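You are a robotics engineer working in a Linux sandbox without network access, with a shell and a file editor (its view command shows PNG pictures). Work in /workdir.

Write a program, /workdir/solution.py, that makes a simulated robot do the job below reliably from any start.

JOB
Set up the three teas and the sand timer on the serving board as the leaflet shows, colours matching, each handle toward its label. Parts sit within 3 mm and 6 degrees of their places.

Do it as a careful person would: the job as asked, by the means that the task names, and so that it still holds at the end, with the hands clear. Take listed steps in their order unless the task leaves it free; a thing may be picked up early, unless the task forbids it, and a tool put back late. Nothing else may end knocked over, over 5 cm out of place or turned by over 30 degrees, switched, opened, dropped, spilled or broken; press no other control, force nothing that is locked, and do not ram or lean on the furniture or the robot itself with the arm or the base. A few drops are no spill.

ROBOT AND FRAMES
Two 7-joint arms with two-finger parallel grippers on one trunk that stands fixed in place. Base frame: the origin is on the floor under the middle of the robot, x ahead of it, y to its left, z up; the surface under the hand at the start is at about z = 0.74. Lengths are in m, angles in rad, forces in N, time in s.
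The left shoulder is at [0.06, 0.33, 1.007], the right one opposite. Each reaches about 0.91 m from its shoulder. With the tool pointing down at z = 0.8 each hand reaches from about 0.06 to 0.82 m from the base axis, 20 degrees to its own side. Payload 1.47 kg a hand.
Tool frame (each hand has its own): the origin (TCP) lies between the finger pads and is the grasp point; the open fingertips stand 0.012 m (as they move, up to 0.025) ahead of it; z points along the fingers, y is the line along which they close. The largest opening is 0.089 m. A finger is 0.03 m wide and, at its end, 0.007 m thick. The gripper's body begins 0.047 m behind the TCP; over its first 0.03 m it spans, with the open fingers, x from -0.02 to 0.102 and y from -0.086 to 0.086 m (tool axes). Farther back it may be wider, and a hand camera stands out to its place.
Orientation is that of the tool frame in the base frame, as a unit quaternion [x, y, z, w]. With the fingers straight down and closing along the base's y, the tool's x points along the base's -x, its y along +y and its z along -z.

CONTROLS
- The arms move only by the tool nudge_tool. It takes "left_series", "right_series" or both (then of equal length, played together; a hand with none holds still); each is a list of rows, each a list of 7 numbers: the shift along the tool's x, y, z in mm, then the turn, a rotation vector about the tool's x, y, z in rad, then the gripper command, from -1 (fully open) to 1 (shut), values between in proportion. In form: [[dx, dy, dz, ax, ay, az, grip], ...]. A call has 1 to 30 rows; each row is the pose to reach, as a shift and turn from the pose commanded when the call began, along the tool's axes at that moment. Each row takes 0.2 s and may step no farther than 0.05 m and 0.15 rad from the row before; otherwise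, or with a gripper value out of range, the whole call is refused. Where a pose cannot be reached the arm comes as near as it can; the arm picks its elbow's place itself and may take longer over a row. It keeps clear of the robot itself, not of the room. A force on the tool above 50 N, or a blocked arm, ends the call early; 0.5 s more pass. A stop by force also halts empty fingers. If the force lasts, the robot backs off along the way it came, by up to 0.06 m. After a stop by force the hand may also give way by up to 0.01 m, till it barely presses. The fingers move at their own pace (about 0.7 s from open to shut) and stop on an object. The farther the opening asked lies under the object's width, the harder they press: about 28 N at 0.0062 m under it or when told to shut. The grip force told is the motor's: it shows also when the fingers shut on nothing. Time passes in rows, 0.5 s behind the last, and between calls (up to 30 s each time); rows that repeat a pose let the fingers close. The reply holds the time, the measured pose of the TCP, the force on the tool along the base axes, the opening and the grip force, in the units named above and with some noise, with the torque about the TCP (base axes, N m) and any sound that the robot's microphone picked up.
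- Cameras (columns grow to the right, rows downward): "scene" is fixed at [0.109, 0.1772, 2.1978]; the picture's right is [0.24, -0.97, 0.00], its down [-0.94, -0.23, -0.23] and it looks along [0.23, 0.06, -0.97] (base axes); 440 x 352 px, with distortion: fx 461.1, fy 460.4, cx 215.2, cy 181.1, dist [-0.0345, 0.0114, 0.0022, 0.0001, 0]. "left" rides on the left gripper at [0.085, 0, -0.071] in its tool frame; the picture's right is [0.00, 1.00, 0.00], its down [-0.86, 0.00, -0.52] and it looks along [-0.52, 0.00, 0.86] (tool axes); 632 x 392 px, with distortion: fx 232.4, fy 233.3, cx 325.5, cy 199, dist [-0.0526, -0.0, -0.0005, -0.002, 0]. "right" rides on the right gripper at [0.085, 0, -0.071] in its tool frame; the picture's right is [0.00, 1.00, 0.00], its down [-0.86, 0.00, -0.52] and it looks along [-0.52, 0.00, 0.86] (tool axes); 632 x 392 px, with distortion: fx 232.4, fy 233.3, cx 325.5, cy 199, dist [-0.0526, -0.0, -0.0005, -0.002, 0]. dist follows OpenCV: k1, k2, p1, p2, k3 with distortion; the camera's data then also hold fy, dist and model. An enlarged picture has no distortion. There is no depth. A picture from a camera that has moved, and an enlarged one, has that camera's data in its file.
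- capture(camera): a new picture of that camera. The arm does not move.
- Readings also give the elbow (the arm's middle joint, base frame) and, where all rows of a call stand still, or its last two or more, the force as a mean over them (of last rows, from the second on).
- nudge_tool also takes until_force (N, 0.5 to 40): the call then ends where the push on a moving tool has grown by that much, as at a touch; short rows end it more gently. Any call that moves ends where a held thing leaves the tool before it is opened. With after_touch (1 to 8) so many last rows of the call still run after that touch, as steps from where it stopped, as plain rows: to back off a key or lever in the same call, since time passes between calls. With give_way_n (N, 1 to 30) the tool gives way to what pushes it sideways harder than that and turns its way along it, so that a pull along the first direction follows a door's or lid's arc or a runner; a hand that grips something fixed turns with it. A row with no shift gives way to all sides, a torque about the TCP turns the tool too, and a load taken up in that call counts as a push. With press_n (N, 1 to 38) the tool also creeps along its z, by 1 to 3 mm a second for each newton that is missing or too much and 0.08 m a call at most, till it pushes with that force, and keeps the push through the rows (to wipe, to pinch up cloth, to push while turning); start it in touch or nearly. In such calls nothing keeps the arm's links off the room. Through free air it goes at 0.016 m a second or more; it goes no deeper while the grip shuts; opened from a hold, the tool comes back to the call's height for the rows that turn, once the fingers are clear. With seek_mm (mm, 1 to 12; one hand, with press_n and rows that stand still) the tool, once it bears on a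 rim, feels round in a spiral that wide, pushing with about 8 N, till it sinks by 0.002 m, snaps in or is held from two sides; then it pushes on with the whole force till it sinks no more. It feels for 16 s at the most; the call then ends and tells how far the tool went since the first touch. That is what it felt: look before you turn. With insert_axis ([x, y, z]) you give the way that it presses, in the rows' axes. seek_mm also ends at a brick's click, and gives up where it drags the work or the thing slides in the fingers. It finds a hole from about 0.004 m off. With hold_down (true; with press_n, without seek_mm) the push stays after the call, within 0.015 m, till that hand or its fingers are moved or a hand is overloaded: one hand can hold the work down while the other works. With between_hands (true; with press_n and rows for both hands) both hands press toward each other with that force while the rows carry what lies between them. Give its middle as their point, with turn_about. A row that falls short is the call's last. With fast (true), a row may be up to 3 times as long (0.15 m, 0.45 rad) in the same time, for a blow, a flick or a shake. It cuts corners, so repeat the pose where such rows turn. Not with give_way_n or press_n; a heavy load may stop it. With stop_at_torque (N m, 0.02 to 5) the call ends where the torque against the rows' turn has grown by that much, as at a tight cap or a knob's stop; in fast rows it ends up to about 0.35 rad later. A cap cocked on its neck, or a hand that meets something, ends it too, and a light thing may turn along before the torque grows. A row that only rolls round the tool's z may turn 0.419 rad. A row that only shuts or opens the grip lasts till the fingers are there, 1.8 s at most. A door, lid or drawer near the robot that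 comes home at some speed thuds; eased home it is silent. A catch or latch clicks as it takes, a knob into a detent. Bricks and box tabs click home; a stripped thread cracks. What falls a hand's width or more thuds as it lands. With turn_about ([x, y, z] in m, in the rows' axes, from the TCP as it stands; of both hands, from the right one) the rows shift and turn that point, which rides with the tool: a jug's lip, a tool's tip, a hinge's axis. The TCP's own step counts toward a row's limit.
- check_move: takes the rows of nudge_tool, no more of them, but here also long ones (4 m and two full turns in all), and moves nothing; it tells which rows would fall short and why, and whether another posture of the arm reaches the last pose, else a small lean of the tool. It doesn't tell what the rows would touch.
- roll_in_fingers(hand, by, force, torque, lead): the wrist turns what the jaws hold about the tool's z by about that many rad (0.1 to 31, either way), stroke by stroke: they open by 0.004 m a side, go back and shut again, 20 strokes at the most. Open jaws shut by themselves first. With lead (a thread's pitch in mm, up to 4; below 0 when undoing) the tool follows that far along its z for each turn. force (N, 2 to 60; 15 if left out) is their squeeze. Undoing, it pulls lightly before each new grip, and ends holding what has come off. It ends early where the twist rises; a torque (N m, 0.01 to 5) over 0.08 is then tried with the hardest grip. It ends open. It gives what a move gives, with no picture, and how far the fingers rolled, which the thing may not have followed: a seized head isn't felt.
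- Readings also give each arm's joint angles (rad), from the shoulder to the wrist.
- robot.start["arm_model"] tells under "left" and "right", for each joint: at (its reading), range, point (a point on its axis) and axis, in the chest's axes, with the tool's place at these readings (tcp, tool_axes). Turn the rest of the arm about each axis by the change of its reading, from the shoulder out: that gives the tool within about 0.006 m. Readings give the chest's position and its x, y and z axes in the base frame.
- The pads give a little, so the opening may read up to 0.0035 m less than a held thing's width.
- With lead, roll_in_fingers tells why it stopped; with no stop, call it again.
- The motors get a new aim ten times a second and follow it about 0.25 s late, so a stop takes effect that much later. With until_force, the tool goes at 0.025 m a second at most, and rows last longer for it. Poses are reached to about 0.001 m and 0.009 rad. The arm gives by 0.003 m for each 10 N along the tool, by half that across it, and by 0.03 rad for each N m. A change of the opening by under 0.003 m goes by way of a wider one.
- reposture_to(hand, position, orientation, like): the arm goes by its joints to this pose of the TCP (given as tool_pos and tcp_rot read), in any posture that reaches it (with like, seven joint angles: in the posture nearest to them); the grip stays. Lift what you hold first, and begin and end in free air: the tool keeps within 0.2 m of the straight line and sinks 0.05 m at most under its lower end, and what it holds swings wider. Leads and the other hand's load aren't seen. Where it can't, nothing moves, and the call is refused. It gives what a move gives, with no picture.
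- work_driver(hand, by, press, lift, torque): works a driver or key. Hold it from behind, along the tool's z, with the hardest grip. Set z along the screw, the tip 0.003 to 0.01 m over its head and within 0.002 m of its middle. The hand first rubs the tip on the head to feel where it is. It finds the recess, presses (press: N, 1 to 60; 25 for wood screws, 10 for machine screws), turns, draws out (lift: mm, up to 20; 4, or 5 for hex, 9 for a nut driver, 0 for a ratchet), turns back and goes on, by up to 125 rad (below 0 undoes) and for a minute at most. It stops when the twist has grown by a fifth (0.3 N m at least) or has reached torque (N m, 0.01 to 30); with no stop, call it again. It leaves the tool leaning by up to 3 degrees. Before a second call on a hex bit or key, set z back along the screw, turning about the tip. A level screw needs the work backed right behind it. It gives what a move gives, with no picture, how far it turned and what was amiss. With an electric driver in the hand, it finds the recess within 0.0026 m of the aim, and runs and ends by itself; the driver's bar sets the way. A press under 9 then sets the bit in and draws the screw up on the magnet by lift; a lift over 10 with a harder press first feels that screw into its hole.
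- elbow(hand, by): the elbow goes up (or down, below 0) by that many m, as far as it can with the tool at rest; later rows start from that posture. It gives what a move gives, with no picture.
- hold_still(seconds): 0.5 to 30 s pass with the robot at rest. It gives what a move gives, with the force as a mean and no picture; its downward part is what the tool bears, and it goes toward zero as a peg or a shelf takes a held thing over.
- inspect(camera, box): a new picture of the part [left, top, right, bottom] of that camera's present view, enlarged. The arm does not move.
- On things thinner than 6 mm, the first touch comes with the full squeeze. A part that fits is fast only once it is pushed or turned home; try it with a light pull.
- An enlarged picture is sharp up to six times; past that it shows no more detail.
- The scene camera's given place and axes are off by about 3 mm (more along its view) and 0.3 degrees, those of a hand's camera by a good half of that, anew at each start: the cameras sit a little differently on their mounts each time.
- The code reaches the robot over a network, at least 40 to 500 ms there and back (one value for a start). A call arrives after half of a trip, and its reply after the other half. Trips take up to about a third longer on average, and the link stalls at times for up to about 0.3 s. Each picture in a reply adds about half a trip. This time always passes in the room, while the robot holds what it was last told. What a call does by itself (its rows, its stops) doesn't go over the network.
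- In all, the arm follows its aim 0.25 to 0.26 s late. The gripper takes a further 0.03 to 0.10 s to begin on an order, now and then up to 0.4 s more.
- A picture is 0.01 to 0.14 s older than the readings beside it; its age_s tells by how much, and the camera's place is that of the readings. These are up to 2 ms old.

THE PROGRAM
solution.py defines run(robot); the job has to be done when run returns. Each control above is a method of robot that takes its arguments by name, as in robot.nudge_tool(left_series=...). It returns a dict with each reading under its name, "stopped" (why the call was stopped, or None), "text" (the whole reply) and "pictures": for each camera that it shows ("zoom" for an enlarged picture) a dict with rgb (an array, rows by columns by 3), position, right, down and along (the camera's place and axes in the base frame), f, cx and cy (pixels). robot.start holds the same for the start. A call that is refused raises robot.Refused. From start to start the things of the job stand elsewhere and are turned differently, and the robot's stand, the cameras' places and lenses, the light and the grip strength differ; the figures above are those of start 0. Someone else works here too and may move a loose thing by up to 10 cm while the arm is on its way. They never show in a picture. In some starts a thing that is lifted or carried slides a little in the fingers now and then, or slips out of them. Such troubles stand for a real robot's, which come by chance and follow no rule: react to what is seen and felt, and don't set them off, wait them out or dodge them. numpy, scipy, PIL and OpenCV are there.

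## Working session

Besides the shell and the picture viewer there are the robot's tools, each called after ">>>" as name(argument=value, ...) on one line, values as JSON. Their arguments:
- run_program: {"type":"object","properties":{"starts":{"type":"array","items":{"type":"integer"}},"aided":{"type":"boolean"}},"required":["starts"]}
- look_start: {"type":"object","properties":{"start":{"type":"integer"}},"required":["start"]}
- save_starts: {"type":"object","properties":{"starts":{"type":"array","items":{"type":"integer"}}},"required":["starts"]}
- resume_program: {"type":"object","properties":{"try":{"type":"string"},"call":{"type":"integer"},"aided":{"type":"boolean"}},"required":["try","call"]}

Start 0 reads:
clock: 0.0
left_tool_pos: [0.4151, 0.3357, 1.0189]
left_tcp_rot: [0.0, 1.0, 0.0, 0.0]
left_contact_force: [-0.4, 0.9, -0.1]
left_ft_torque: [0.01, -0.03, 0.02]
left_width: 0.0889
left_finger_force: 0.1
left_joint angles: [-0.934, -0.597, 0.731, 2.279, 0.396, 1.349, 2.754]
left_elbow: [0.009, 0.2036, 1.2716]
right_tool_pos: [0.519, -0.097, 1.0111]
right_tcp_rot: [0.0, 1.0, 0.0, 0.0]
right_contact_force: [-0.5, 0.5, -0.1]
right_ft_torque: [0.01, -0.01, 0.02]
right_width: 0.0888
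right_finger_force: 0.0
right_joint angles: [0.103, 0.138, 0.393, 1.759, -0.056, 1.255, -2.632]
right_elbow: [0.1463, -0.3015, 1.2932]
chest position: [0.0, -0.0001, 1.0069]
chest axes: [[1.0, -0.0002, 0.0], [0.0002, 1.0, 0.0], [0.0, 0.0, 1.0]]
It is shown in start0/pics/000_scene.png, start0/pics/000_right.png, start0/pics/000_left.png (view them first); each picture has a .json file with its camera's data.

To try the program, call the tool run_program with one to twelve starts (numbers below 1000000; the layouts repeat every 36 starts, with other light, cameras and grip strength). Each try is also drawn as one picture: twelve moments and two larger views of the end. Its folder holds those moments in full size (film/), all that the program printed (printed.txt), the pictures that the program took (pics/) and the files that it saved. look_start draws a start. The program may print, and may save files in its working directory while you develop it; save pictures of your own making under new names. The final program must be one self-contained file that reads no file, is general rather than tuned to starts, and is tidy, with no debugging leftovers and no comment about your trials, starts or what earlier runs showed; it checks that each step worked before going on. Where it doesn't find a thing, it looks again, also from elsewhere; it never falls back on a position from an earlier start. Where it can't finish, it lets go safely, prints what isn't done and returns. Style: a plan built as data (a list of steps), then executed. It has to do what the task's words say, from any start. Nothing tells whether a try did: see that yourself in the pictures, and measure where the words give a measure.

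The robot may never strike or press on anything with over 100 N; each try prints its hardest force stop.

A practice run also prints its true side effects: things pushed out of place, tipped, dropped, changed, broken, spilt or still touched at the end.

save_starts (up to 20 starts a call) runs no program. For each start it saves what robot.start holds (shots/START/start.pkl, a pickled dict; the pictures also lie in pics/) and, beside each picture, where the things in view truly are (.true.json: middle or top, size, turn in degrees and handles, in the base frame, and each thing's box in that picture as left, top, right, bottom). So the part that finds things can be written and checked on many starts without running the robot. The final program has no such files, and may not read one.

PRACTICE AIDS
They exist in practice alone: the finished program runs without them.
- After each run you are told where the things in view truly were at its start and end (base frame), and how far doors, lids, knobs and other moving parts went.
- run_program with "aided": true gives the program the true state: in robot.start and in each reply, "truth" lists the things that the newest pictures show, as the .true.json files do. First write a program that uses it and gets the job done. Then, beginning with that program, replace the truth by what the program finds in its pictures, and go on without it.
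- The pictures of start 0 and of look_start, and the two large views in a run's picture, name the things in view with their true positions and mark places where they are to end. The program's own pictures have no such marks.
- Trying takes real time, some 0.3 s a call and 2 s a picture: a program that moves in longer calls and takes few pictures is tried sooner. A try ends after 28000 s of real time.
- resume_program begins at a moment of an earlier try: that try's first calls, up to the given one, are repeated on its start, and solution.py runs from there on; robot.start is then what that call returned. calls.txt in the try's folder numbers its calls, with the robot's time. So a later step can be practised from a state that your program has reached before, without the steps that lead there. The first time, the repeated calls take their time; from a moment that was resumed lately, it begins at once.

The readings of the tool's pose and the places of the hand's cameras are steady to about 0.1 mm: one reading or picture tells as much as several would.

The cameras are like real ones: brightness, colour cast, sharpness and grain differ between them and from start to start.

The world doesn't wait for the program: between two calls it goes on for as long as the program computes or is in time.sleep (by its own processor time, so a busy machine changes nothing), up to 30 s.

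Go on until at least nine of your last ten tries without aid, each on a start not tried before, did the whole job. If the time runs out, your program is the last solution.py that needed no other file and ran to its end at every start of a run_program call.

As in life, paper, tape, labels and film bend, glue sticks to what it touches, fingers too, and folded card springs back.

```bash
cd /workdir; ls -laR . | head -50; cat start0/pics/*.json; nproc; python3 -V
```

```text
.:
total 16
drwxr-xr-x  4 agent agent 4096 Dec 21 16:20 .
drwxr-xr-x 22 root  root  4096 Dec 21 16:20 ..
drwxr-xr-x  2 agent agent 4096 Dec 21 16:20 pics
drwxr-xr-x  3 agent agent 4096 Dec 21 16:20 start0

./pics:
total 8
drwxr-xr-x 2 agent agent 4096 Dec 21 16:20 .
drwxr-xr-x 4 agent agent 4096 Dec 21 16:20 ..

./start0:
total 12
drwxr-xr-x 3 agent agent 4096 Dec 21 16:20 .
drwxr-xr-x 4 agent agent 4096 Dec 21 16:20 ..
drwxr-xr-x 2 agent agent 4096 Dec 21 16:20 pics

./start0/pics:
total 820
drwxr-xr-x 2 agent agent   4096 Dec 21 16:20 .
drwxr-xr-x 3 agent agent   4096 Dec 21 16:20 ..
-rw-r--r-- 1 agent agent    271 Jan  1  1970 000_left.json
-rw-r--r-- 1 agent agent 302923 Jan  1  1970 000_left.png
-rw-r--r-- 1 agent agent    272 Jan  1  1970 000_right.json
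-rw-r--r-- 1 agent agent 291865 Jan  1  1970 000_right.png
-rw-r--r-- 1 agent agent    275 Jan  1  1970 000_scene.json
-rw-r--r-- 1 agent agent 217435 Jan  1  1970 000_scene.png
{"position": [0.33, 0.3349, 1.0906], "right": [0.0019, 1.0, 0.0008], "down": [0.8551, -0.0021, 0.5184], "along": [0.5184, -0.0003, -0.8551], "f": 232.4, "cx": 325.5, "cy": 199.0, "fy": 233.3, "dist": [-0.0526, -0.0, -0.0005, -0.002, 0], "model": "radial", "age_s": 0.138}{"position": [0.4334, -0.0977, 1.082], "right": [0.0022, 1.0, 0.0008], "down": [0.8549, -0.0023, 0.5188], "along": [0.5188, -0.0004, -0.8549], "f": 232.4, "cx": 325.5, "cy": 199.0, "fy": 233.3, "dist": [-0.0526, -0.0, -0.0005, -0.002, 0], "model": "radial", "age_s": 0.13}{"position": [0.109, 0.1772, 2.1978], "right": [0.2369, -0.9715, 0.0], "down": [-0.9445, -0.2303, -0.2343], "along": [0.2277, 0.0555, -0.9722], "f": 461.1, "cx": 215.2, "cy": 181.1, "fy": 460.4, "dist": [-0.0345, 0.0114, 0.0022, 0.0001, 0], "model": "radial", "age_s": 0.119}2
Python 3.13.15
```

View /workdir/start0/pics/000_scene.png

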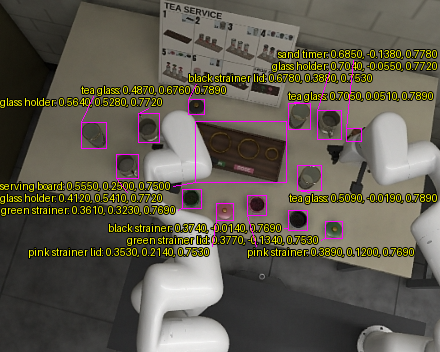

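View /workdir/start0/pics/000_right.png

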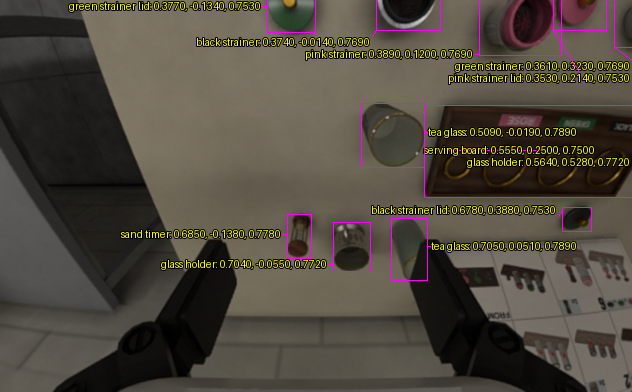

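View /workdir/start0/pics/000_left.png

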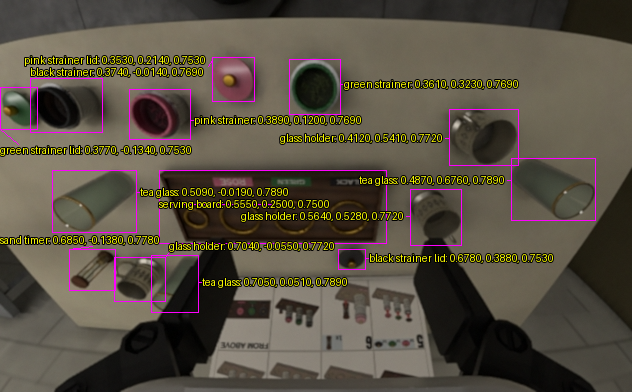

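>>> save_starts(starts=[0,1,2,3,4,5,6,7,8,9,10,11,12,13,14,15,16,17,18,19])

```text
shots/0: start.pkl, pics/000_scene.true.json, pics/000_right.true.json, pics/000_left.true.json
shots/1: start.pkl, pics/000_scene.true.json, pics/000_right.true.json, pics/000_left.true.json
shots/2: start.pkl, pics/000_scene.true.json, pics/000_right.true.json, pics/000_left.true.json
shots/3: start.pkl, pics/000_scene.true.json, pics/000_right.true.json, pics/000_left.true.json
shots/4: start.pkl, pics/000_scene.true.json, pics/000_right.true.json, pics/000_left.true.json
shots/5: start.pkl, pics/000_scene.true.json, pics/000_right.true.json, pics/000_left.true.json
shots/6: start.pkl, pics/000_scene.true.json, pics/000_right.true.json, pics/000_left.true.json
shots/7: start.pkl, pics/000_scene.true.json, pics/000_right.true.json, pics/000_left.true.json
shots/8: start.pkl, pics/000_scene.true.json, pics/000_right.true.json, pics/000_left.true.json
shots/9: start.pkl, pics/000_scene.true.json, pics/000_right.true.json, pics/000_left.true.json
shots/10: start.pkl, pics/000_scene.true.json, pics/000_right.true.json, pics/000_left.true.json
shots/11: start.pkl, pics/000_scene.true.json, pics/000_right.true.json, pics/000_left.true.json
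shots/12: start.pkl, pics/000_scene.true.json, pics/000_right.true.json, pics/000_left.true.json
shots/13: start.pkl, pics/000_scene.true.json, pics/000_right.true.json, pics/000_left.true.json
shots/14: start.pkl, pics/000_scene.true.json, pics/000_right.true.json, pics/000_left.true.json
shots/15: start.pkl, pics/000_scene.true.json, pics/000_right.true.json, pics/000_left.true.json
shots/16: start.pkl, pics/000_scene.true.json, pics/000_right.true.json, pics/000_left.true.json
shots/17: start.pkl, pics/000_scene.true.json, pics/000_right.true.json, pics/000_left.true.json
shots/18: start.pkl, pics/000_scene.true.json, pics/000_right.true.json, pics/000_left.true.json
shots/19: start.pkl, pics/000_scene.true.json, pics/000_right.true.json, pics/000_left.true.json
```

```bash
cd /workdir; ls shots shots/0 shots/0/pics; cat shots/0/pics/*scene.true.json; python3 -c "
import pickle
s=pickle.load(open('shots/0/start.pkl','rb'))
for k,v in s.items():
    if k!='pictures': print(k,':',v)
print({k:list(v) for k,v in s['pictures'].items()})
"; python3 -c "import cv2,scipy,numpy;print(cv2.__version__,scipy.__version__,numpy.__version__)"; pip list 2>/dev/null
```

```text
shots:
0
1
10
11
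12
13
14
15
16
17
18
19
2
3
4
5
6
7
8
9

shots/0:
pics
start.pkl

shots/0/pics:
000_left.json
000_left.png
000_left.true.json
000_right.json
000_right.png
000_right.true.json
000_scene.json
000_scene.png
000_scene.true.json
{"time_s": 0.0, "things": [{"name": "serving board", "centre": [0.555, 0.25, 0.75], "size": [0.36, 0.14, 0.02], "yaw": -90.0, "tilt": 0, "foot_top_z": [0.74, 0.76], "box": [195, 121, 286, 182]}, {"name": "glass holder", "centre": [0.564, 0.528, 0.772], "size": [0.06, 0.091, 0.064], "yaw": 132.0, "tilt": 0, "foot_top_z": [0.74, 0.804], "box": [138, 113, 159, 142]}, {"name": "tea glass", "centre": [0.487, 0.676, 0.789], "size": [0.058, 0.058, 0.098], "yaw": 70.0, "tilt": 0, "foot_top_z": [0.74, 0.838], "box": [81, 122, 106, 148]}, {"name": "black strainer", "centre": [0.374, -0.014, 0.769], "size": [0.06, 0.06, 0.059], "yaw": 4.0, "tilt": 0, "foot_top_z": [0.74, 0.799], "box": [288, 210, 307, 230]}, {"name": "black strainer lid", "centre": [0.678, 0.388, 0.753], "size": [0.054, 0.054, 0.027], "yaw": -36.0, "tilt": 0, "foot_top_z": [0.74, 0.767], "box": [188, 99, 204, 114]}, {"name": "glass holder", "centre": [0.412, 0.541, 0.772], "size": [0.06, 0.091, 0.064], "yaw": -34.0, "tilt": 0, "foot_top_z": [0.74, 0.804], "box": [116, 154, 138, 178]}, {"name": "tea glass", "centre": [0.705, 0.051, 0.789], "size": [0.058, 0.058, 0.098], "yaw": -65.0, "tilt": 0, "foot_top_z": [0.74, 0.838], "box": [288, 103, 310, 129]}, {"name": "green strainer", "centre": [0.361, 0.323, 0.769], "size": [0.06, 0.06, 0.059], "yaw": -125.0, "tilt": 0, "foot_top_z": [0.74, 0.799], "box": [182, 189, 201, 208]}, {"name": "green strainer lid", "centre": [0.377, -0.134, 0.753], "size": [0.054, 0.054, 0.027], "yaw": -49.0, "tilt": 0, "foot_top_z": [0.74, 0.767], "box": [325, 221, 342, 238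]}, {"name": "glass holder", "centre": [0.704, -0.055, 0.772], "size": [0.06, 0.091, 0.064], "yaw": -77.0, "tilt": 0, "foot_top_z": [0.74, 0.804], "box": [317, 110, 341, 139]}, {"name": "tea glass", "centre": [0.509, -0.019, 0.789], "size": [0.058, 0.058, 0.098], "yaw": -29.0, "tilt": 0, "foot_top_z": [0.74, 0.838], "box": [297, 165, 321, 190]}, {"name": "pink strainer", "centre": [0.389, 0.12, 0.769], "size": [0.06, 0.06, 0.059], "yaw": -165.0, "tilt": 0, "foot_top_z": [0.74, 0.799], "box": [247, 195, 266, 215]}, {"name": "pink strainer lid", "centre": [0.353, 0.214, 0.753], "size": [0.054, 0.054, 0.027], "yaw": 76.0, "tilt": 0, "foot_top_z": [0.74, 0.767], "box": [216, 203, 233, 220]}, {"name": "sand timer", "centre": [0.685, -0.138, 0.778], "size": [0.032, 0.032, 0.076], "yaw": 55.0, "tilt": 0, "foot_top_z": [0.74, 0.816], "box": [346, 128, 361, 141]}]}stopped : None
text : clock: 0.0
left_tool_pos: [0.4151, 0.3357, 1.0189]
left_tcp_rot: [0.0, 1.0, 0.0, 0.0]
left_contact_force: [-0.4, 0.9, -0.1]
left_ft_torque: [0.01, -0.03, 0.02]
left_width: 0.0889
left_finger_force: 0.1
left_joint angles: [-0.934, -0.597, 0.731, 2.279, 0.396, 1.349, 2.754]
left_elbow: [0.009, 0.2036, 1.2716]
right_tool_pos: [0.519, -0.097, 1.0111]
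right_tcp_rot: [0.0, 1.0, 0.0, 0.0]
right_contact_force: [-0.5, 0.5, -0.1]
right_ft_torque: [0.01, -0.01, 0.02]
right_width: 0.0888
right_finger_force: 0.0
right_joint angles: [0.103, 0.138, 0.393, 1.759, -0.056, 1.255, -2.632]
right_elbow: [0.1463, -0.3015, 1.2932]
chest position: [0.0, -0.0001, 1.0069]
chest axes: [[1.0, -0.0002, 0.0], [0.0002, 1.0, 0.0], [0.0, 0.0, 1.0]]
clock : 0.0
left_tool_pos : [0.4151, 0.3357, 1.0189]
left_tcp_rot : [0.0, 1.0, 0.0, 0.0]
left_contact_force : [-0.4, 0.9, -0.1]
left_ft_torque : [0.01, -0.03, 0.02]
left_width : 0.0889
left_finger_force : 0.1
left_joint angles : [-0.934, -0.597, 0.731, 2.279, 0.396, 1.349, 2.754]
left_elbow : [0.009, 0.2036, 1.2716]
right_tool_pos : [0.519, -0.097, 1.0111]
right_tcp_rot : [0.0, 1.0, 0.0, 0.0]
right_contact_force : [-0.5, 0.5, -0.1]
right_ft_torque : [0.01, -0.01, 0.02]
right_width : 0.0888
right_finger_force : 0.0
right_joint angles : [0.103, 0.138, 0.393, 1.759, -0.056, 1.255, -2.632]
right_elbow : [0.1463, -0.3015, 1.2932]
chest position : [0.0, -0.0001, 1.0069]
chest axes : [[1.0, -0.0002, 0.0], [0.0002, 1.0, 0.0], [0.0, 0.0, 1.0]]
arm_model : {'left': {'at': [-0.93462, -0.59743, 0.73147, 2.27923, 0.39567, 1.34879, 2.75343], 'range': [[-3.05433, 3.05433], [-2.02458, 2.05949], [-3.05433, 3.05433], [-0.05236, 3.15905], [-3.05433, 3.05433], [-1.65806, 3.10669], [-3.05433, 3.05433]], 'point': [[0.06, 0.33, 0.0], [0.06, 0.33, 0.0], [-0.0379, 0.1974, 0.2422], [0.0095, 0.2026, 0.2642], [0.3446, 0.3072, 0.2586], [0.3446, 0.3072, 0.2586], [0.415, 0.3359, 0.1617]], 'axis': [[0.0, 0.0, -1.0], [-0.8043, 0.5942, 0.0], [0.3343, 0.4525, -0.8268], [-0.2704, 0.8864, 0.3758], [-0.9031, -0.3688, 0.22], [-0.378, 0.9258, -0.0002], [-0.0002, 0.0001, 1.0]], 'slides': [False, False, False, False, False, False, False], 'tcp':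 [0.4151, 0.3359, 0.0119], 'tool_axes': [[-1.0, 0.0004, -0.0002], [0.0004, 1.0, -0.0001], [0.0002, -0.0001, -1.0]]}, 'right': {'at': [0.1035, 0.13718, 0.39287, 1.75964, -0.05515, 1.25542, -2.63126], 'range': [[-3.05433, 3.05433], [-2.02458, 2.05949], [-3.05433, 3.05433], [-0.05236, 3.15905], [-3.05433, 3.05433], [-1.65806, 3.10669], [-3.05433, 3.05433]], 'point': [[0.06, -0.33, 0.0], [0.06, -0.33, 0.0], [0.0998, -0.3259, 0.2903], [0.1455, -0.3009, 0.2836], [0.4528, -0.134, 0.251], [0.4528, -0.134, 0.251], [0.5191, -0.0969, 0.154]], 'axis': [[0.0, 0.0, 1.0], [-0.1033, 0.9947, 0.0], [0.136, 0.0141, 0.9906], [-0.4726, 0.8797, 0.0523], [0.8298, 0.4641, -0.31], [-0.4882, 0.8727, -0.0001], [0.0002, 0.0, -1.0]], 'slides': [False, False, False, False, False, False, False], 'tcp': [0.5191, -0.0969, 0.0042], 'tool_axes': [[-1.0, 0.0003, -0.0002], [0.0003, 1.0, 0.0], [0.0002, 0.0, -1.0]]}}
{'scene': ['position', 'right', 'down', 'along', 'f', 'cx', 'cy', 'fy', 'dist', 'model', 'age_s', 'rgb'], 'right': ['position', 'right', 'down', 'along', 'f', 'cx', 'cy', 'fy', 'dist', 'model', 'age_s', 'rgb'], 'left': ['position', 'right', 'down', 'along', 'f', 'cx', 'cy', 'fy', 'dist', 'model', 'age_s', 'rgb']}
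4.12.0 1.16.1 2.3.5
```

>>> save_starts(starts=[20,21,22,23,24,25,26,27,28,29,30,31,32,33,34,35])

```text
shots/20: start.pkl, pics/000_scene.true.json, pics/000_right.true.json, pics/000_left.true.json
shots/21: start.pkl, pics/000_scene.true.json, pics/000_right.true.json, pics/000_left.true.json
shots/22: start.pkl, pics/000_scene.true.json, pics/000_right.true.json, pics/000_left.true.json
shots/23: start.pkl, pics/000_scene.true.json, pics/000_right.true.json, pics/000_left.true.json
shots/24: start.pkl, pics/000_scene.true.json, pics/000_right.true.json, pics/000_left.true.json
shots/25: start.pkl, pics/000_scene.true.json, pics/000_right.true.json, pics/000_left.true.json
shots/26: start.pkl, pics/000_scene.true.json, pics/000_right.true.json, pics/000_left.true.json
shots/27: start.pkl, pics/000_scene.true.json, pics/000_right.true.json, pics/000_left.true.json
shots/28: start.pkl, pics/000_scene.true.json, pics/000_right.true.json, pics/000_left.true.json
shots/29: start.pkl, pics/000_scene.true.json, pics/000_right.true.json, pics/000_left.true.json
shots/30: start.pkl, pics/000_scene.true.json, pics/000_right.true.json, pics/000_left.true.json
shots/31: start.pkl, pics/000_scene.true.json, pics/000_right.true.json, pics/000_left.true.json
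shots/32: start.pkl, pics/000_scene.true.json, pics/000_right.true.json, pics/000_left.true.json
shots/33: start.pkl, pics/000_scene.true.json, pics/000_right.true.json, pics/000_left.true.json
shots/34: start.pkl, pics/000_scene.true.json, pics/000_right.true.json, pics/000_left.true.json
shots/35: start.pkl, pics/000_scene.true.json, pics/000_right.true.json, pics/000_left.true.json
```

```bash
cd /workdir; mkdir -p v; cat > solution.py <<'E'
import numpy as np, pickle
from PIL import Image
def run(robot):
    r=robot.inspect(camera="scene", box=[150,0,320,115])
    print(r['text']); print({k:v for k,v in r['pictures']['zoom'].items() if k!='rgb'}, r['pictures']['zoom']['rgb'].shape)
    r=robot.inspect(camera="scene", box=[180,100,300,196])
    r=robot.inspect(camera="left", box=[180,260,460,392])
    r=robot.inspect(camera="left", box=[150,140,400,280])
    r=robot.inspect(camera="left", box=[400,90,600,260])
    r=robot.inspect(camera="left", box=[110,40,350,160])
    r=robot.inspect(camera="right", box=[270,190,440,290])
    print({k:v for k,v in r['pictures']['zoom'].items() if k!='rgb'}, r['pictures']['zoom']['rgb'].shape)
    r=robot.inspect(camera="scene", box=[0,0,440,352])
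    print({k:v for k,v in r['pictures']['zoom'].items() if k!='rgb'}, r['pictures']['zoom']['rgb'].shape)
    r=robot.inspect(camera="left", box=[0,0,632,392])
    print({k:v for k,v in r['pictures']['zoom'].items() if k!='rgb'}, r['pictures']['zoom']['rgb'].shape)
    print(robot.start.get('truth'))
    print(dir(robot))
E
python3 -c "
from PIL import Image
for k in range(3):
    W=Image.new('RGB',(440*4,352*3))
    for i in range(12):
        try: W.paste(Image.open(f'shots/{k*12+i}/pics/000_scene.png'),(440*(i%4),352*(i//4)))
        except Exception as e: print(e)
    W.save(f'v/scenes{k}.png')
"
```

```text
(no output)
```

>>> run_program(starts=[0], aided=true)

```text
start 0: the program ran to its end; ended at 2 s after 9 calls; force stops 0; side effects: none; picture: runs/003_start0/film.png
truly, at the start (base frame, m): serving board middle [0.555, 0.25, 0.75], turned -90.0 degrees; glass holder middle [0.564, 0.528, 0.772], turned 132.0 degrees; tea glass middle [0.487, 0.676, 0.789], turned 70.0 degrees; black strainer middle [0.374, -0.014, 0.769], turned 4.0 degrees; black strainer lid middle [0.678, 0.388, 0.753], turned -36.0 degrees; glass holder middle [0.412, 0.541, 0.772], turned -34.0 degrees; tea glass middle [0.705, 0.051, 0.789], turned -65.0 degrees; green strainer middle [0.361, 0.323, 0.769], turned -125.0 degrees; green strainer lid middle [0.377, -0.134, 0.753], turned -49.0 degrees; glass holder middle [0.704, -0.055, 0.772], turned -77.0 degrees; tea glass middle [0.509, -0.019, 0.789], turned -29.0 degrees; pink strainer middle [0.389, 0.12, 0.769], turned -165.0 degrees; pink strainer lid middle [0.353, 0.214, 0.753], turned 76.0 degrees; sand timer middle [0.685, -0.138, 0.778], turned 55.0 degrees
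truly, at the end (base frame, m): serving board middle [0.555, 0.25, 0.75], turned -90.0 degrees; glass holder middle [0.564, 0.528, 0.772], turned 132.0 degrees; tea glass middle [0.487, 0.676, 0.789], turned 70.0 degrees; black strainer middle [0.374, -0.014, 0.769], turned 4.0 degrees; black strainer lid middle [0.678, 0.388, 0.753], turned -36.0 degrees; glass holder middle [0.412, 0.541, 0.772], turned -34.0 degrees; tea glass middle [0.705, 0.051, 0.789], turned -65.0 degrees; green strainer middle [0.361, 0.323, 0.769], turned -125.0 degrees; green strainer lid middle [0.377, -0.134, 0.753], turned -49.0 degrees; glass holder middle [0.704, -0.055, 0.772], turned -77.0 degrees; tea glass middle [0.509, -0.019, 0.789], turned -29.0 degrees; pink strainer middle [0.389, 0.12, 0.769], turned -165.0 degrees; pink strainer lid middle [0.353, 0.214, 0.753], turned 76.0 degrees; sand timer middle [0.685, -0.138, 0.778], turned 55.0 degrees
ge_s': 0.141} (389, 632, 3)
[{'name': 'serving board', 'centre': [0.555, 0.25, 0.75], 'size': [0.36, 0.14, 0.02], 'yaw': -90.0, 'tilt': 0, 'foot_top_z': [0.74, 0.76]}, {'name': 'glass holder', 'centre': [0.564, 0.528, 0.772], 'size': [0.06, 0.091, 0.064], 'yaw': 132.0, 'tilt': 0, 'foot_top_z': [0.74, 0.804]}, {'name': 'tea glass', 'centre': [0.487, 0.676, 0.789], 'size': [0.058, 0.058, 0.098], 'yaw': 70.0, 'tilt': 0, 'foot_top_z': [0.74, 0.838]}, {'name': 'black strainer', 'centre': [0.374, -0.014, 0.769], 'size': [0.06, 0.06, 0.059], 'yaw': 4.0, 'tilt': 0, 'foot_top_z': [0.74, 0.799]}, {'name': 'black strainer lid', 'centre': [0.678, 0.388, 0.753], 'size': [0.054, 0.054, 0.027], 'yaw': -36.0, 'tilt': 0, 'foot_top_z': [0.74, 0.767]}, {'name': 'glass holder', 'centre': [0.412, 0.541, 0.772], 'size': [0.06, 0.091, 0.064], 'yaw': -34.0,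 'tilt': 0, 'foot_top_z': [0.74, 0.804]}, {'name': 'tea glass', 'centre': [0.705, 0.051, 0.789], 'size': [0.058, 0.058, 0.098], 'yaw': -65.0, 'tilt': 0, 'foot_top_z': [0.74, 0.838]}, {'name': 'green strainer', 'centre': [0.361, 0.323, 0.769], 'size': [0.06, 0.06, 0.059], 'yaw': -125.0, 'tilt': 0, 'foot_top_z': [0.74, 0.799]}, {'name': 'green strainer lid', 'centre': [0.377, -0.134, 0.753], 'size': [0.054, 0.054, 0.027], 'yaw': -49.0, 'tilt': 0, 'foot_top_z': [0.74, 0.767]}, {'name': 'glass holder', 'centre': [0.704, -0.055, 0.772], 'size': [0.06, 0.091, 0.064], 'yaw': -77.0, 'tilt': 0, 'foot_top_z': [0.74, 0.804]}, {'name': 'tea glass', 'centre': [0.509, -0.019, 0.789], 'size': [0.058, 0.058, 0.098], 'yaw': -29.0, 'tilt': 0, 'foot_top_z': [0.74, 0.838]}, {'name': 'pink strainer', 'centre': [0.389, 0.12, 0.769], 'size': [0.06, 0.06, 0.059], 'yaw': -165.0, 'tilt': 0, 'foot_top_z': [0.74, 0.799]}, {'name': 'pink strainer lid', 'centre': [0.353, 0.214, 0.753], 'size': [0.054, 0.054, 0.027], 'yaw': 76.0, 'tilt': 0, 'foot_top_z': [0.74, 0.767]}, {'name': 'sand timer', 'centre': [0.685, -0.138, 0.778], 'size': [0.032, 0.032, 0.076], 'yaw': 55.0, 'tilt': 0, 'foot_top_z': [0.74, 0.816]}]
['Refused', '__class__', '__delattr__', '__dict__', '__dir__', '__doc__', '__eq__', '__firstlineno__', '__format__', '__ge__', '__getattr__', '__getattribute__', '__getstate__', '__gt__', '__hash__', '__init__', '__init_subclass__', '__le__', '__lt__', '__module__', '__ne__', '__new__', '__reduce__', '__reduce_ex__', '__repr__', '__setattr__', '__sizeof__', '__static_attributes__', '__str__', '__subclasshook__', '__weakref__', '_answer', '_n', 'start']
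```

```bash
cd /workdir; ls -R runs/003_start0; head -c 2500 runs/003_start0/printed.txt; cat runs/003_start0/calls.txt
```

```text
runs/003_start0:
calls.txt
film
film.png
pics
printed.txt
solution.py

runs/003_start0/film:
00_0s.png
01_0s.png
02_0s.png
03_0s.png
04_0s.png
05_0s.png
06_2s.png
07_2s.png
08_2s.png
09_2s.png
10_2s.png
11_2s.png

runs/003_start0/pics:
000_left.json
000_left.png
000_right.json
000_right.png
000_scene.json
000_scene.png
001_zoom.json
001_zoom.png
002_zoom.json
002_zoom.png
003_zoom.json
003_zoom.png
004_zoom.json
004_zoom.png
005_zoom.json
005_zoom.png
006_zoom.json
006_zoom.png
007_zoom.json
007_zoom.png
008_zoom.json
008_zoom.png
009_zoom.json
009_zoom.png
2.57 times; it has an f, cx and cy of its own
{'position': array([0.109 , 0.1772, 2.1978]), 'right': array([ 0.2369, -0.9715,  0.    ]), 'down': array([-0.9445, -0.2303, -0.2343]), 'along': array([ 0.2277,  0.0555, -0.9722]), 'f': 1184.0, 'cx': 168.6, 'cy': 473.9, 'age_s': 0.115} (351, 440, 3)
{'position': array([ 0.4334, -0.0976,  1.082 ]), 'right': array([2.e-03, 1.e+00, 8.e-04]), 'down': array([ 0.8549, -0.0022,  0.5188]), 'along': array([ 5.188e-01, -3.000e-04, -8.549e-01]), 'f': 846.3, 'cx': 203.9, 'cy': 41.7, 'age_s': 0.131} (389, 632, 3)
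{'position': array([0.109 , 0.1772, 2.1978]), 'right': array([ 0.2369, -0.9715,  0.    ]), 'down': array([-0.9445, -0.2303, -0.2343]), 'along': array([ 0.2277,  0.0555, -0.9722]), 'f': 453.2, 'cx': 215.1, 'cy': 181.1, 'age_s': 0.126} (351, 440, 3)
{'position': array([0.33  , 0.3349, 1.0906]), 'right': array([1.7e-03, 1.0e+00, 8.0e-04]), 'down': array([ 0.8551, -0.0019,  0.5185]), 'along': array([ 5.185e-01, -2.000e-04, -8.551e-01]), 'f': 180.0, 'cx': 324.0, 'cy': 197.4, 'age_s': 0.141} (389, 632, 3)
[{'name': 'serving board', 'centre': [0.555, 0.25, 0.75], 'size': [0.36, 0.14, 0.02], 'yaw': -90.0, 'tilt': 0, 'foot_top_z': [0.74, 0.76]}, {'name': 'glass holder', 'centre': [0.564, 0.528, 0.772], 'size': [0.06, 0.091, 0.064], 'yaw': 132.0, 'tilt': 0, 'foot_top_z': [0.74, 0.804]}, {'name': 'tea glass', 'centre': [0.487, 0.676, 0.789], 'size': [0.058, 0.058, 0.098], 'yaw': 70.0, 'tilt': 0, 'foot_top_z': [0.74, 0.838]}, {'name': 'black strainer', 'centre': [0.374, -0.014, 0.769], 'size': [0.06, 0.06, 0.059], 'yaw': 4.0, 'tilt': 0, 'foot_top_z': [0.74, 0.799]}, {'name': 'black strainer lid', 'centre': [0.678, 0.388, 0.753], 'size': [0.054, 0.054, 0.027], 'yaw': -36.0, 'tilt': 0, 'foot_top_z': [0.74, 0.767]}, {'name': 'glass holder', 'centre': [0.412, 0.541, 0.772], 'size': [0.06, 0.091, 0.064], 'yaw': -34.0, 'tilt': 0, 'foot_top_z': [0.74, 0.804]}, {'name': 'tea glass', 'centre': [0.705, 0.051, 0.789], 'size': [0.058, 0.058, 0.098], 'yaw': -65.0, 'tilt': 0, 'foot_top_z': [0.74, 0.838]}, {'name': 'green strainer', 'centre': [0.361, 0.323, 0.769], 'size': [0.06, 0.06, 0.059], 'yaw': -125.0, 'tilt': 0, 'foot_top_z': [0.74, 0.799]}, {'name': 'green strainer lid', 'centre': [0.377, -0.134, 0.753], 'size': [0.054, 0.054, 0.027], 'yaw': -49.0, 'tilt': 0, 'foot_top_z': [0.74, 0.767]},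 {'name': 'glass holder', 'centre': [0.704, -0.055, 0.772], 'size': [0.06, 0.091, 0.064], 'yaw': -77.0, 'tilt': 0, 'foot_top_z': [0.74, 0.804]}, {'na1 0.1 s inspect
2 0.4 s inspect
3 0.6 s inspect
4 0.8 s inspect
5 1.1 s inspect
6 1.3 s inspect
7 1.6 s inspect
8 1.8 s inspect
9 2.0 s inspect
```

View /workdir/runs/003_start0/film.png

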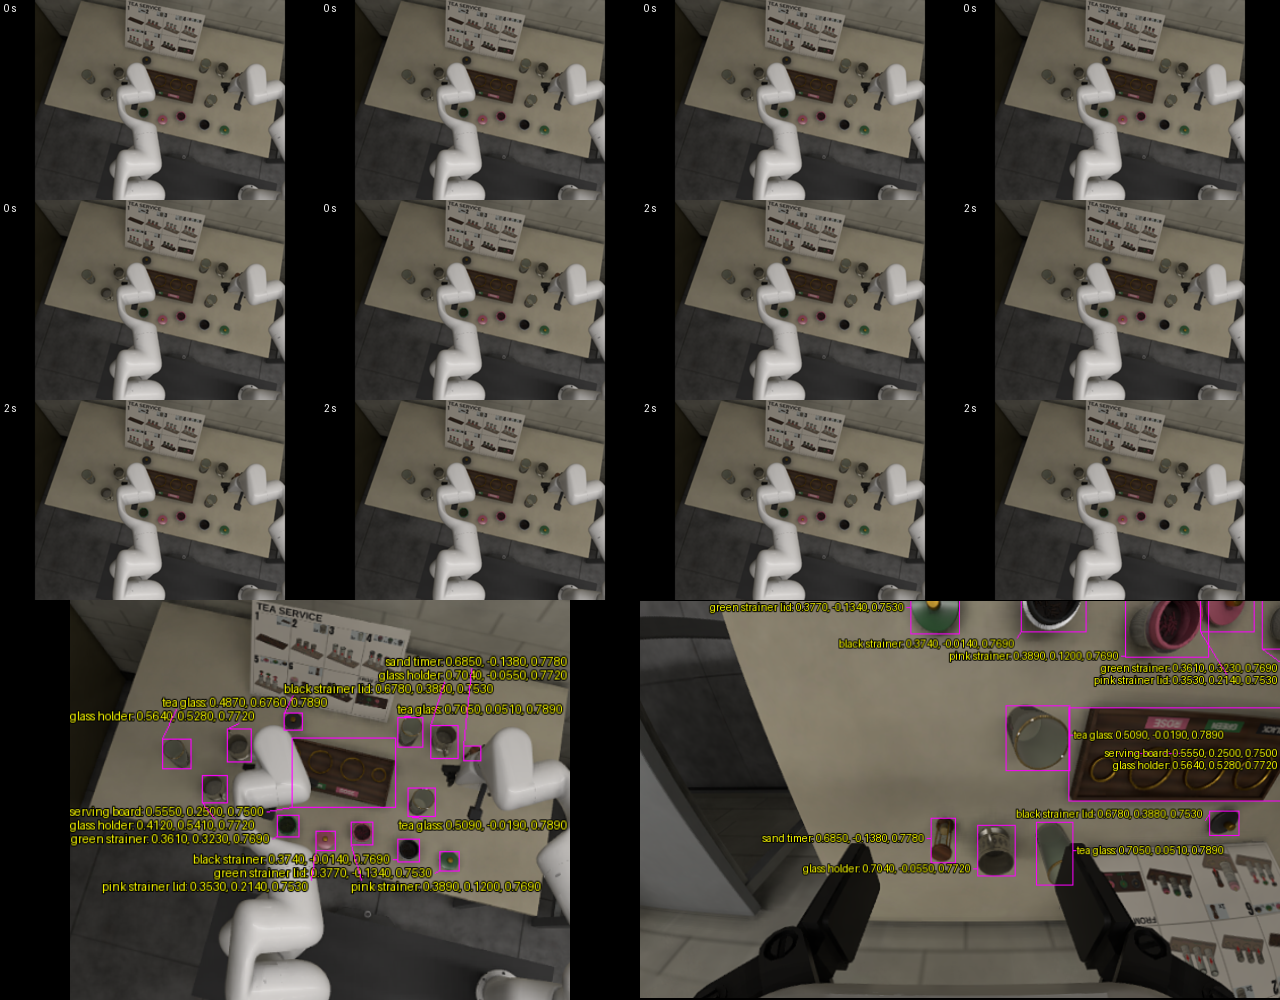

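View /workdir/v/scenes0.png

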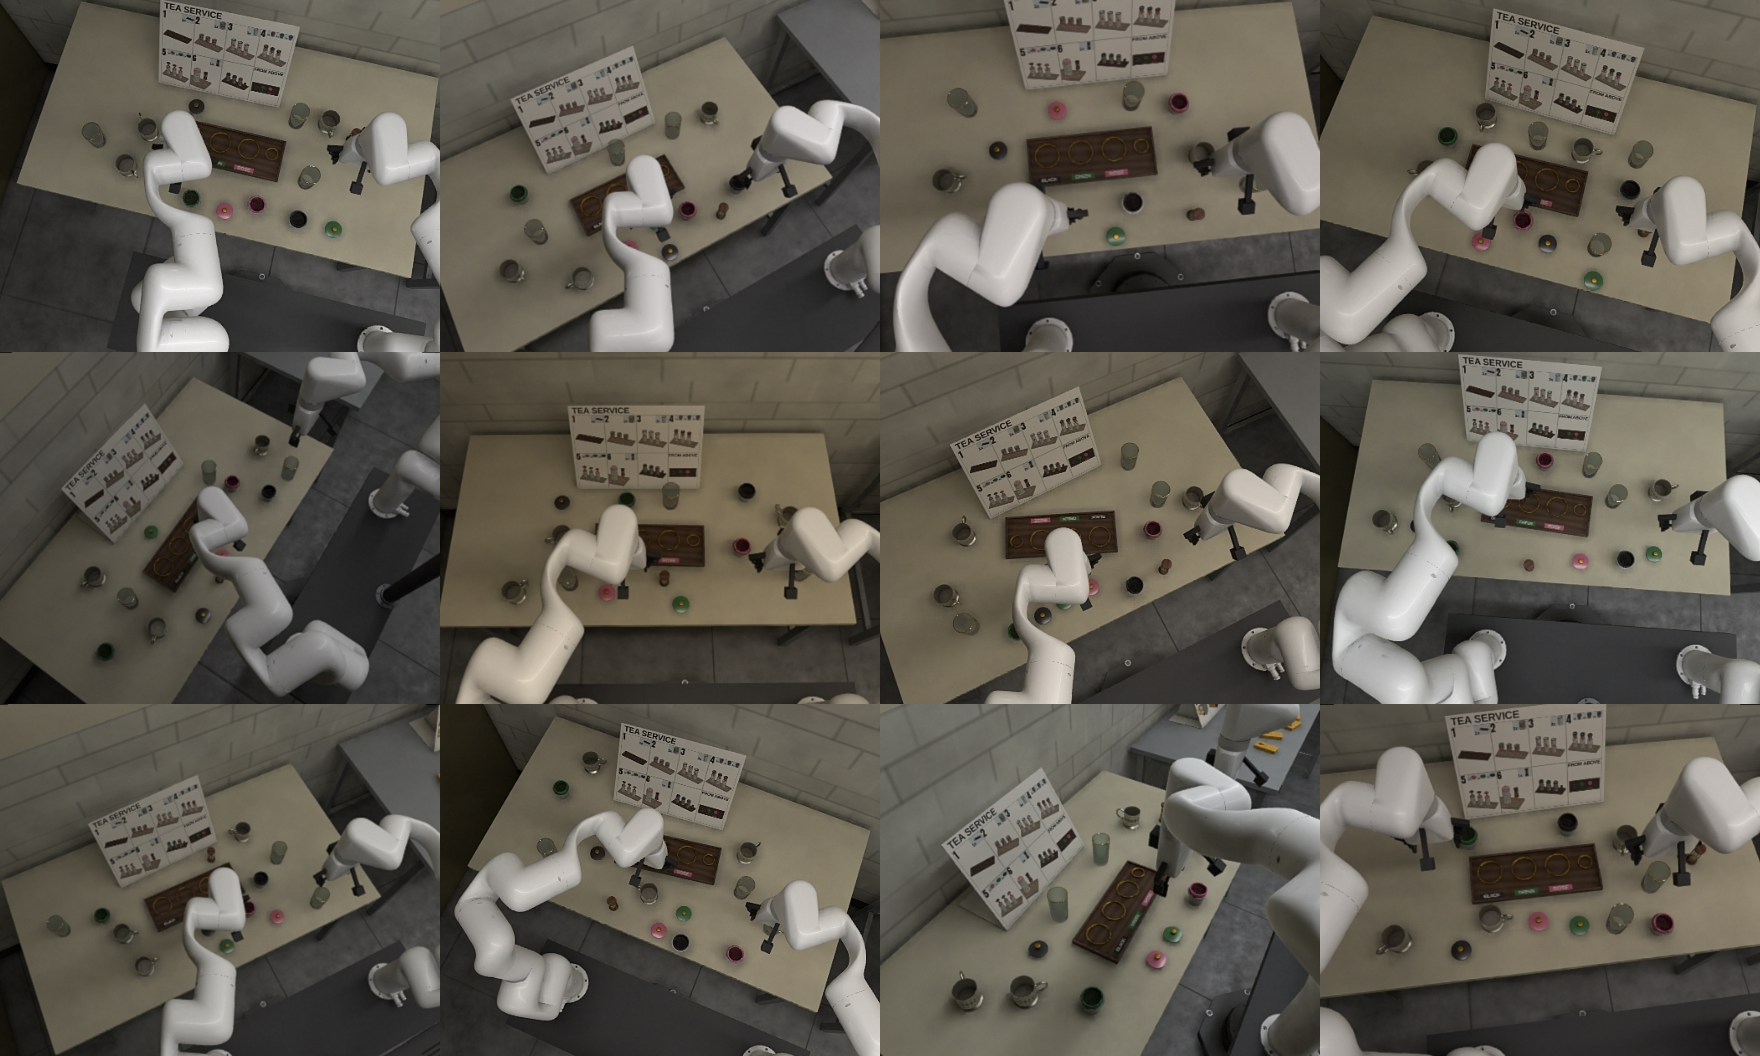

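```bash
cd /workdir; python3 -c "
from PIL import Image
p='runs/003_start0/pics/'
Image.open(p+'001_zoom.png').resize((1320,1053),Image.LANCZOS).save('v/a.png')
W=Image.new('RGB',(632*3,389*2))
for i,k in enumerate([3,4,5,6,7,2]):
    im=Image.open(p+f'00{k}_zoom.png')
    W.paste(im.rotate(180) if k!=2 else im,(632*(i%3),389*(i//3)))
W.save('v/b.png')
"
```

```text
(no output)
```

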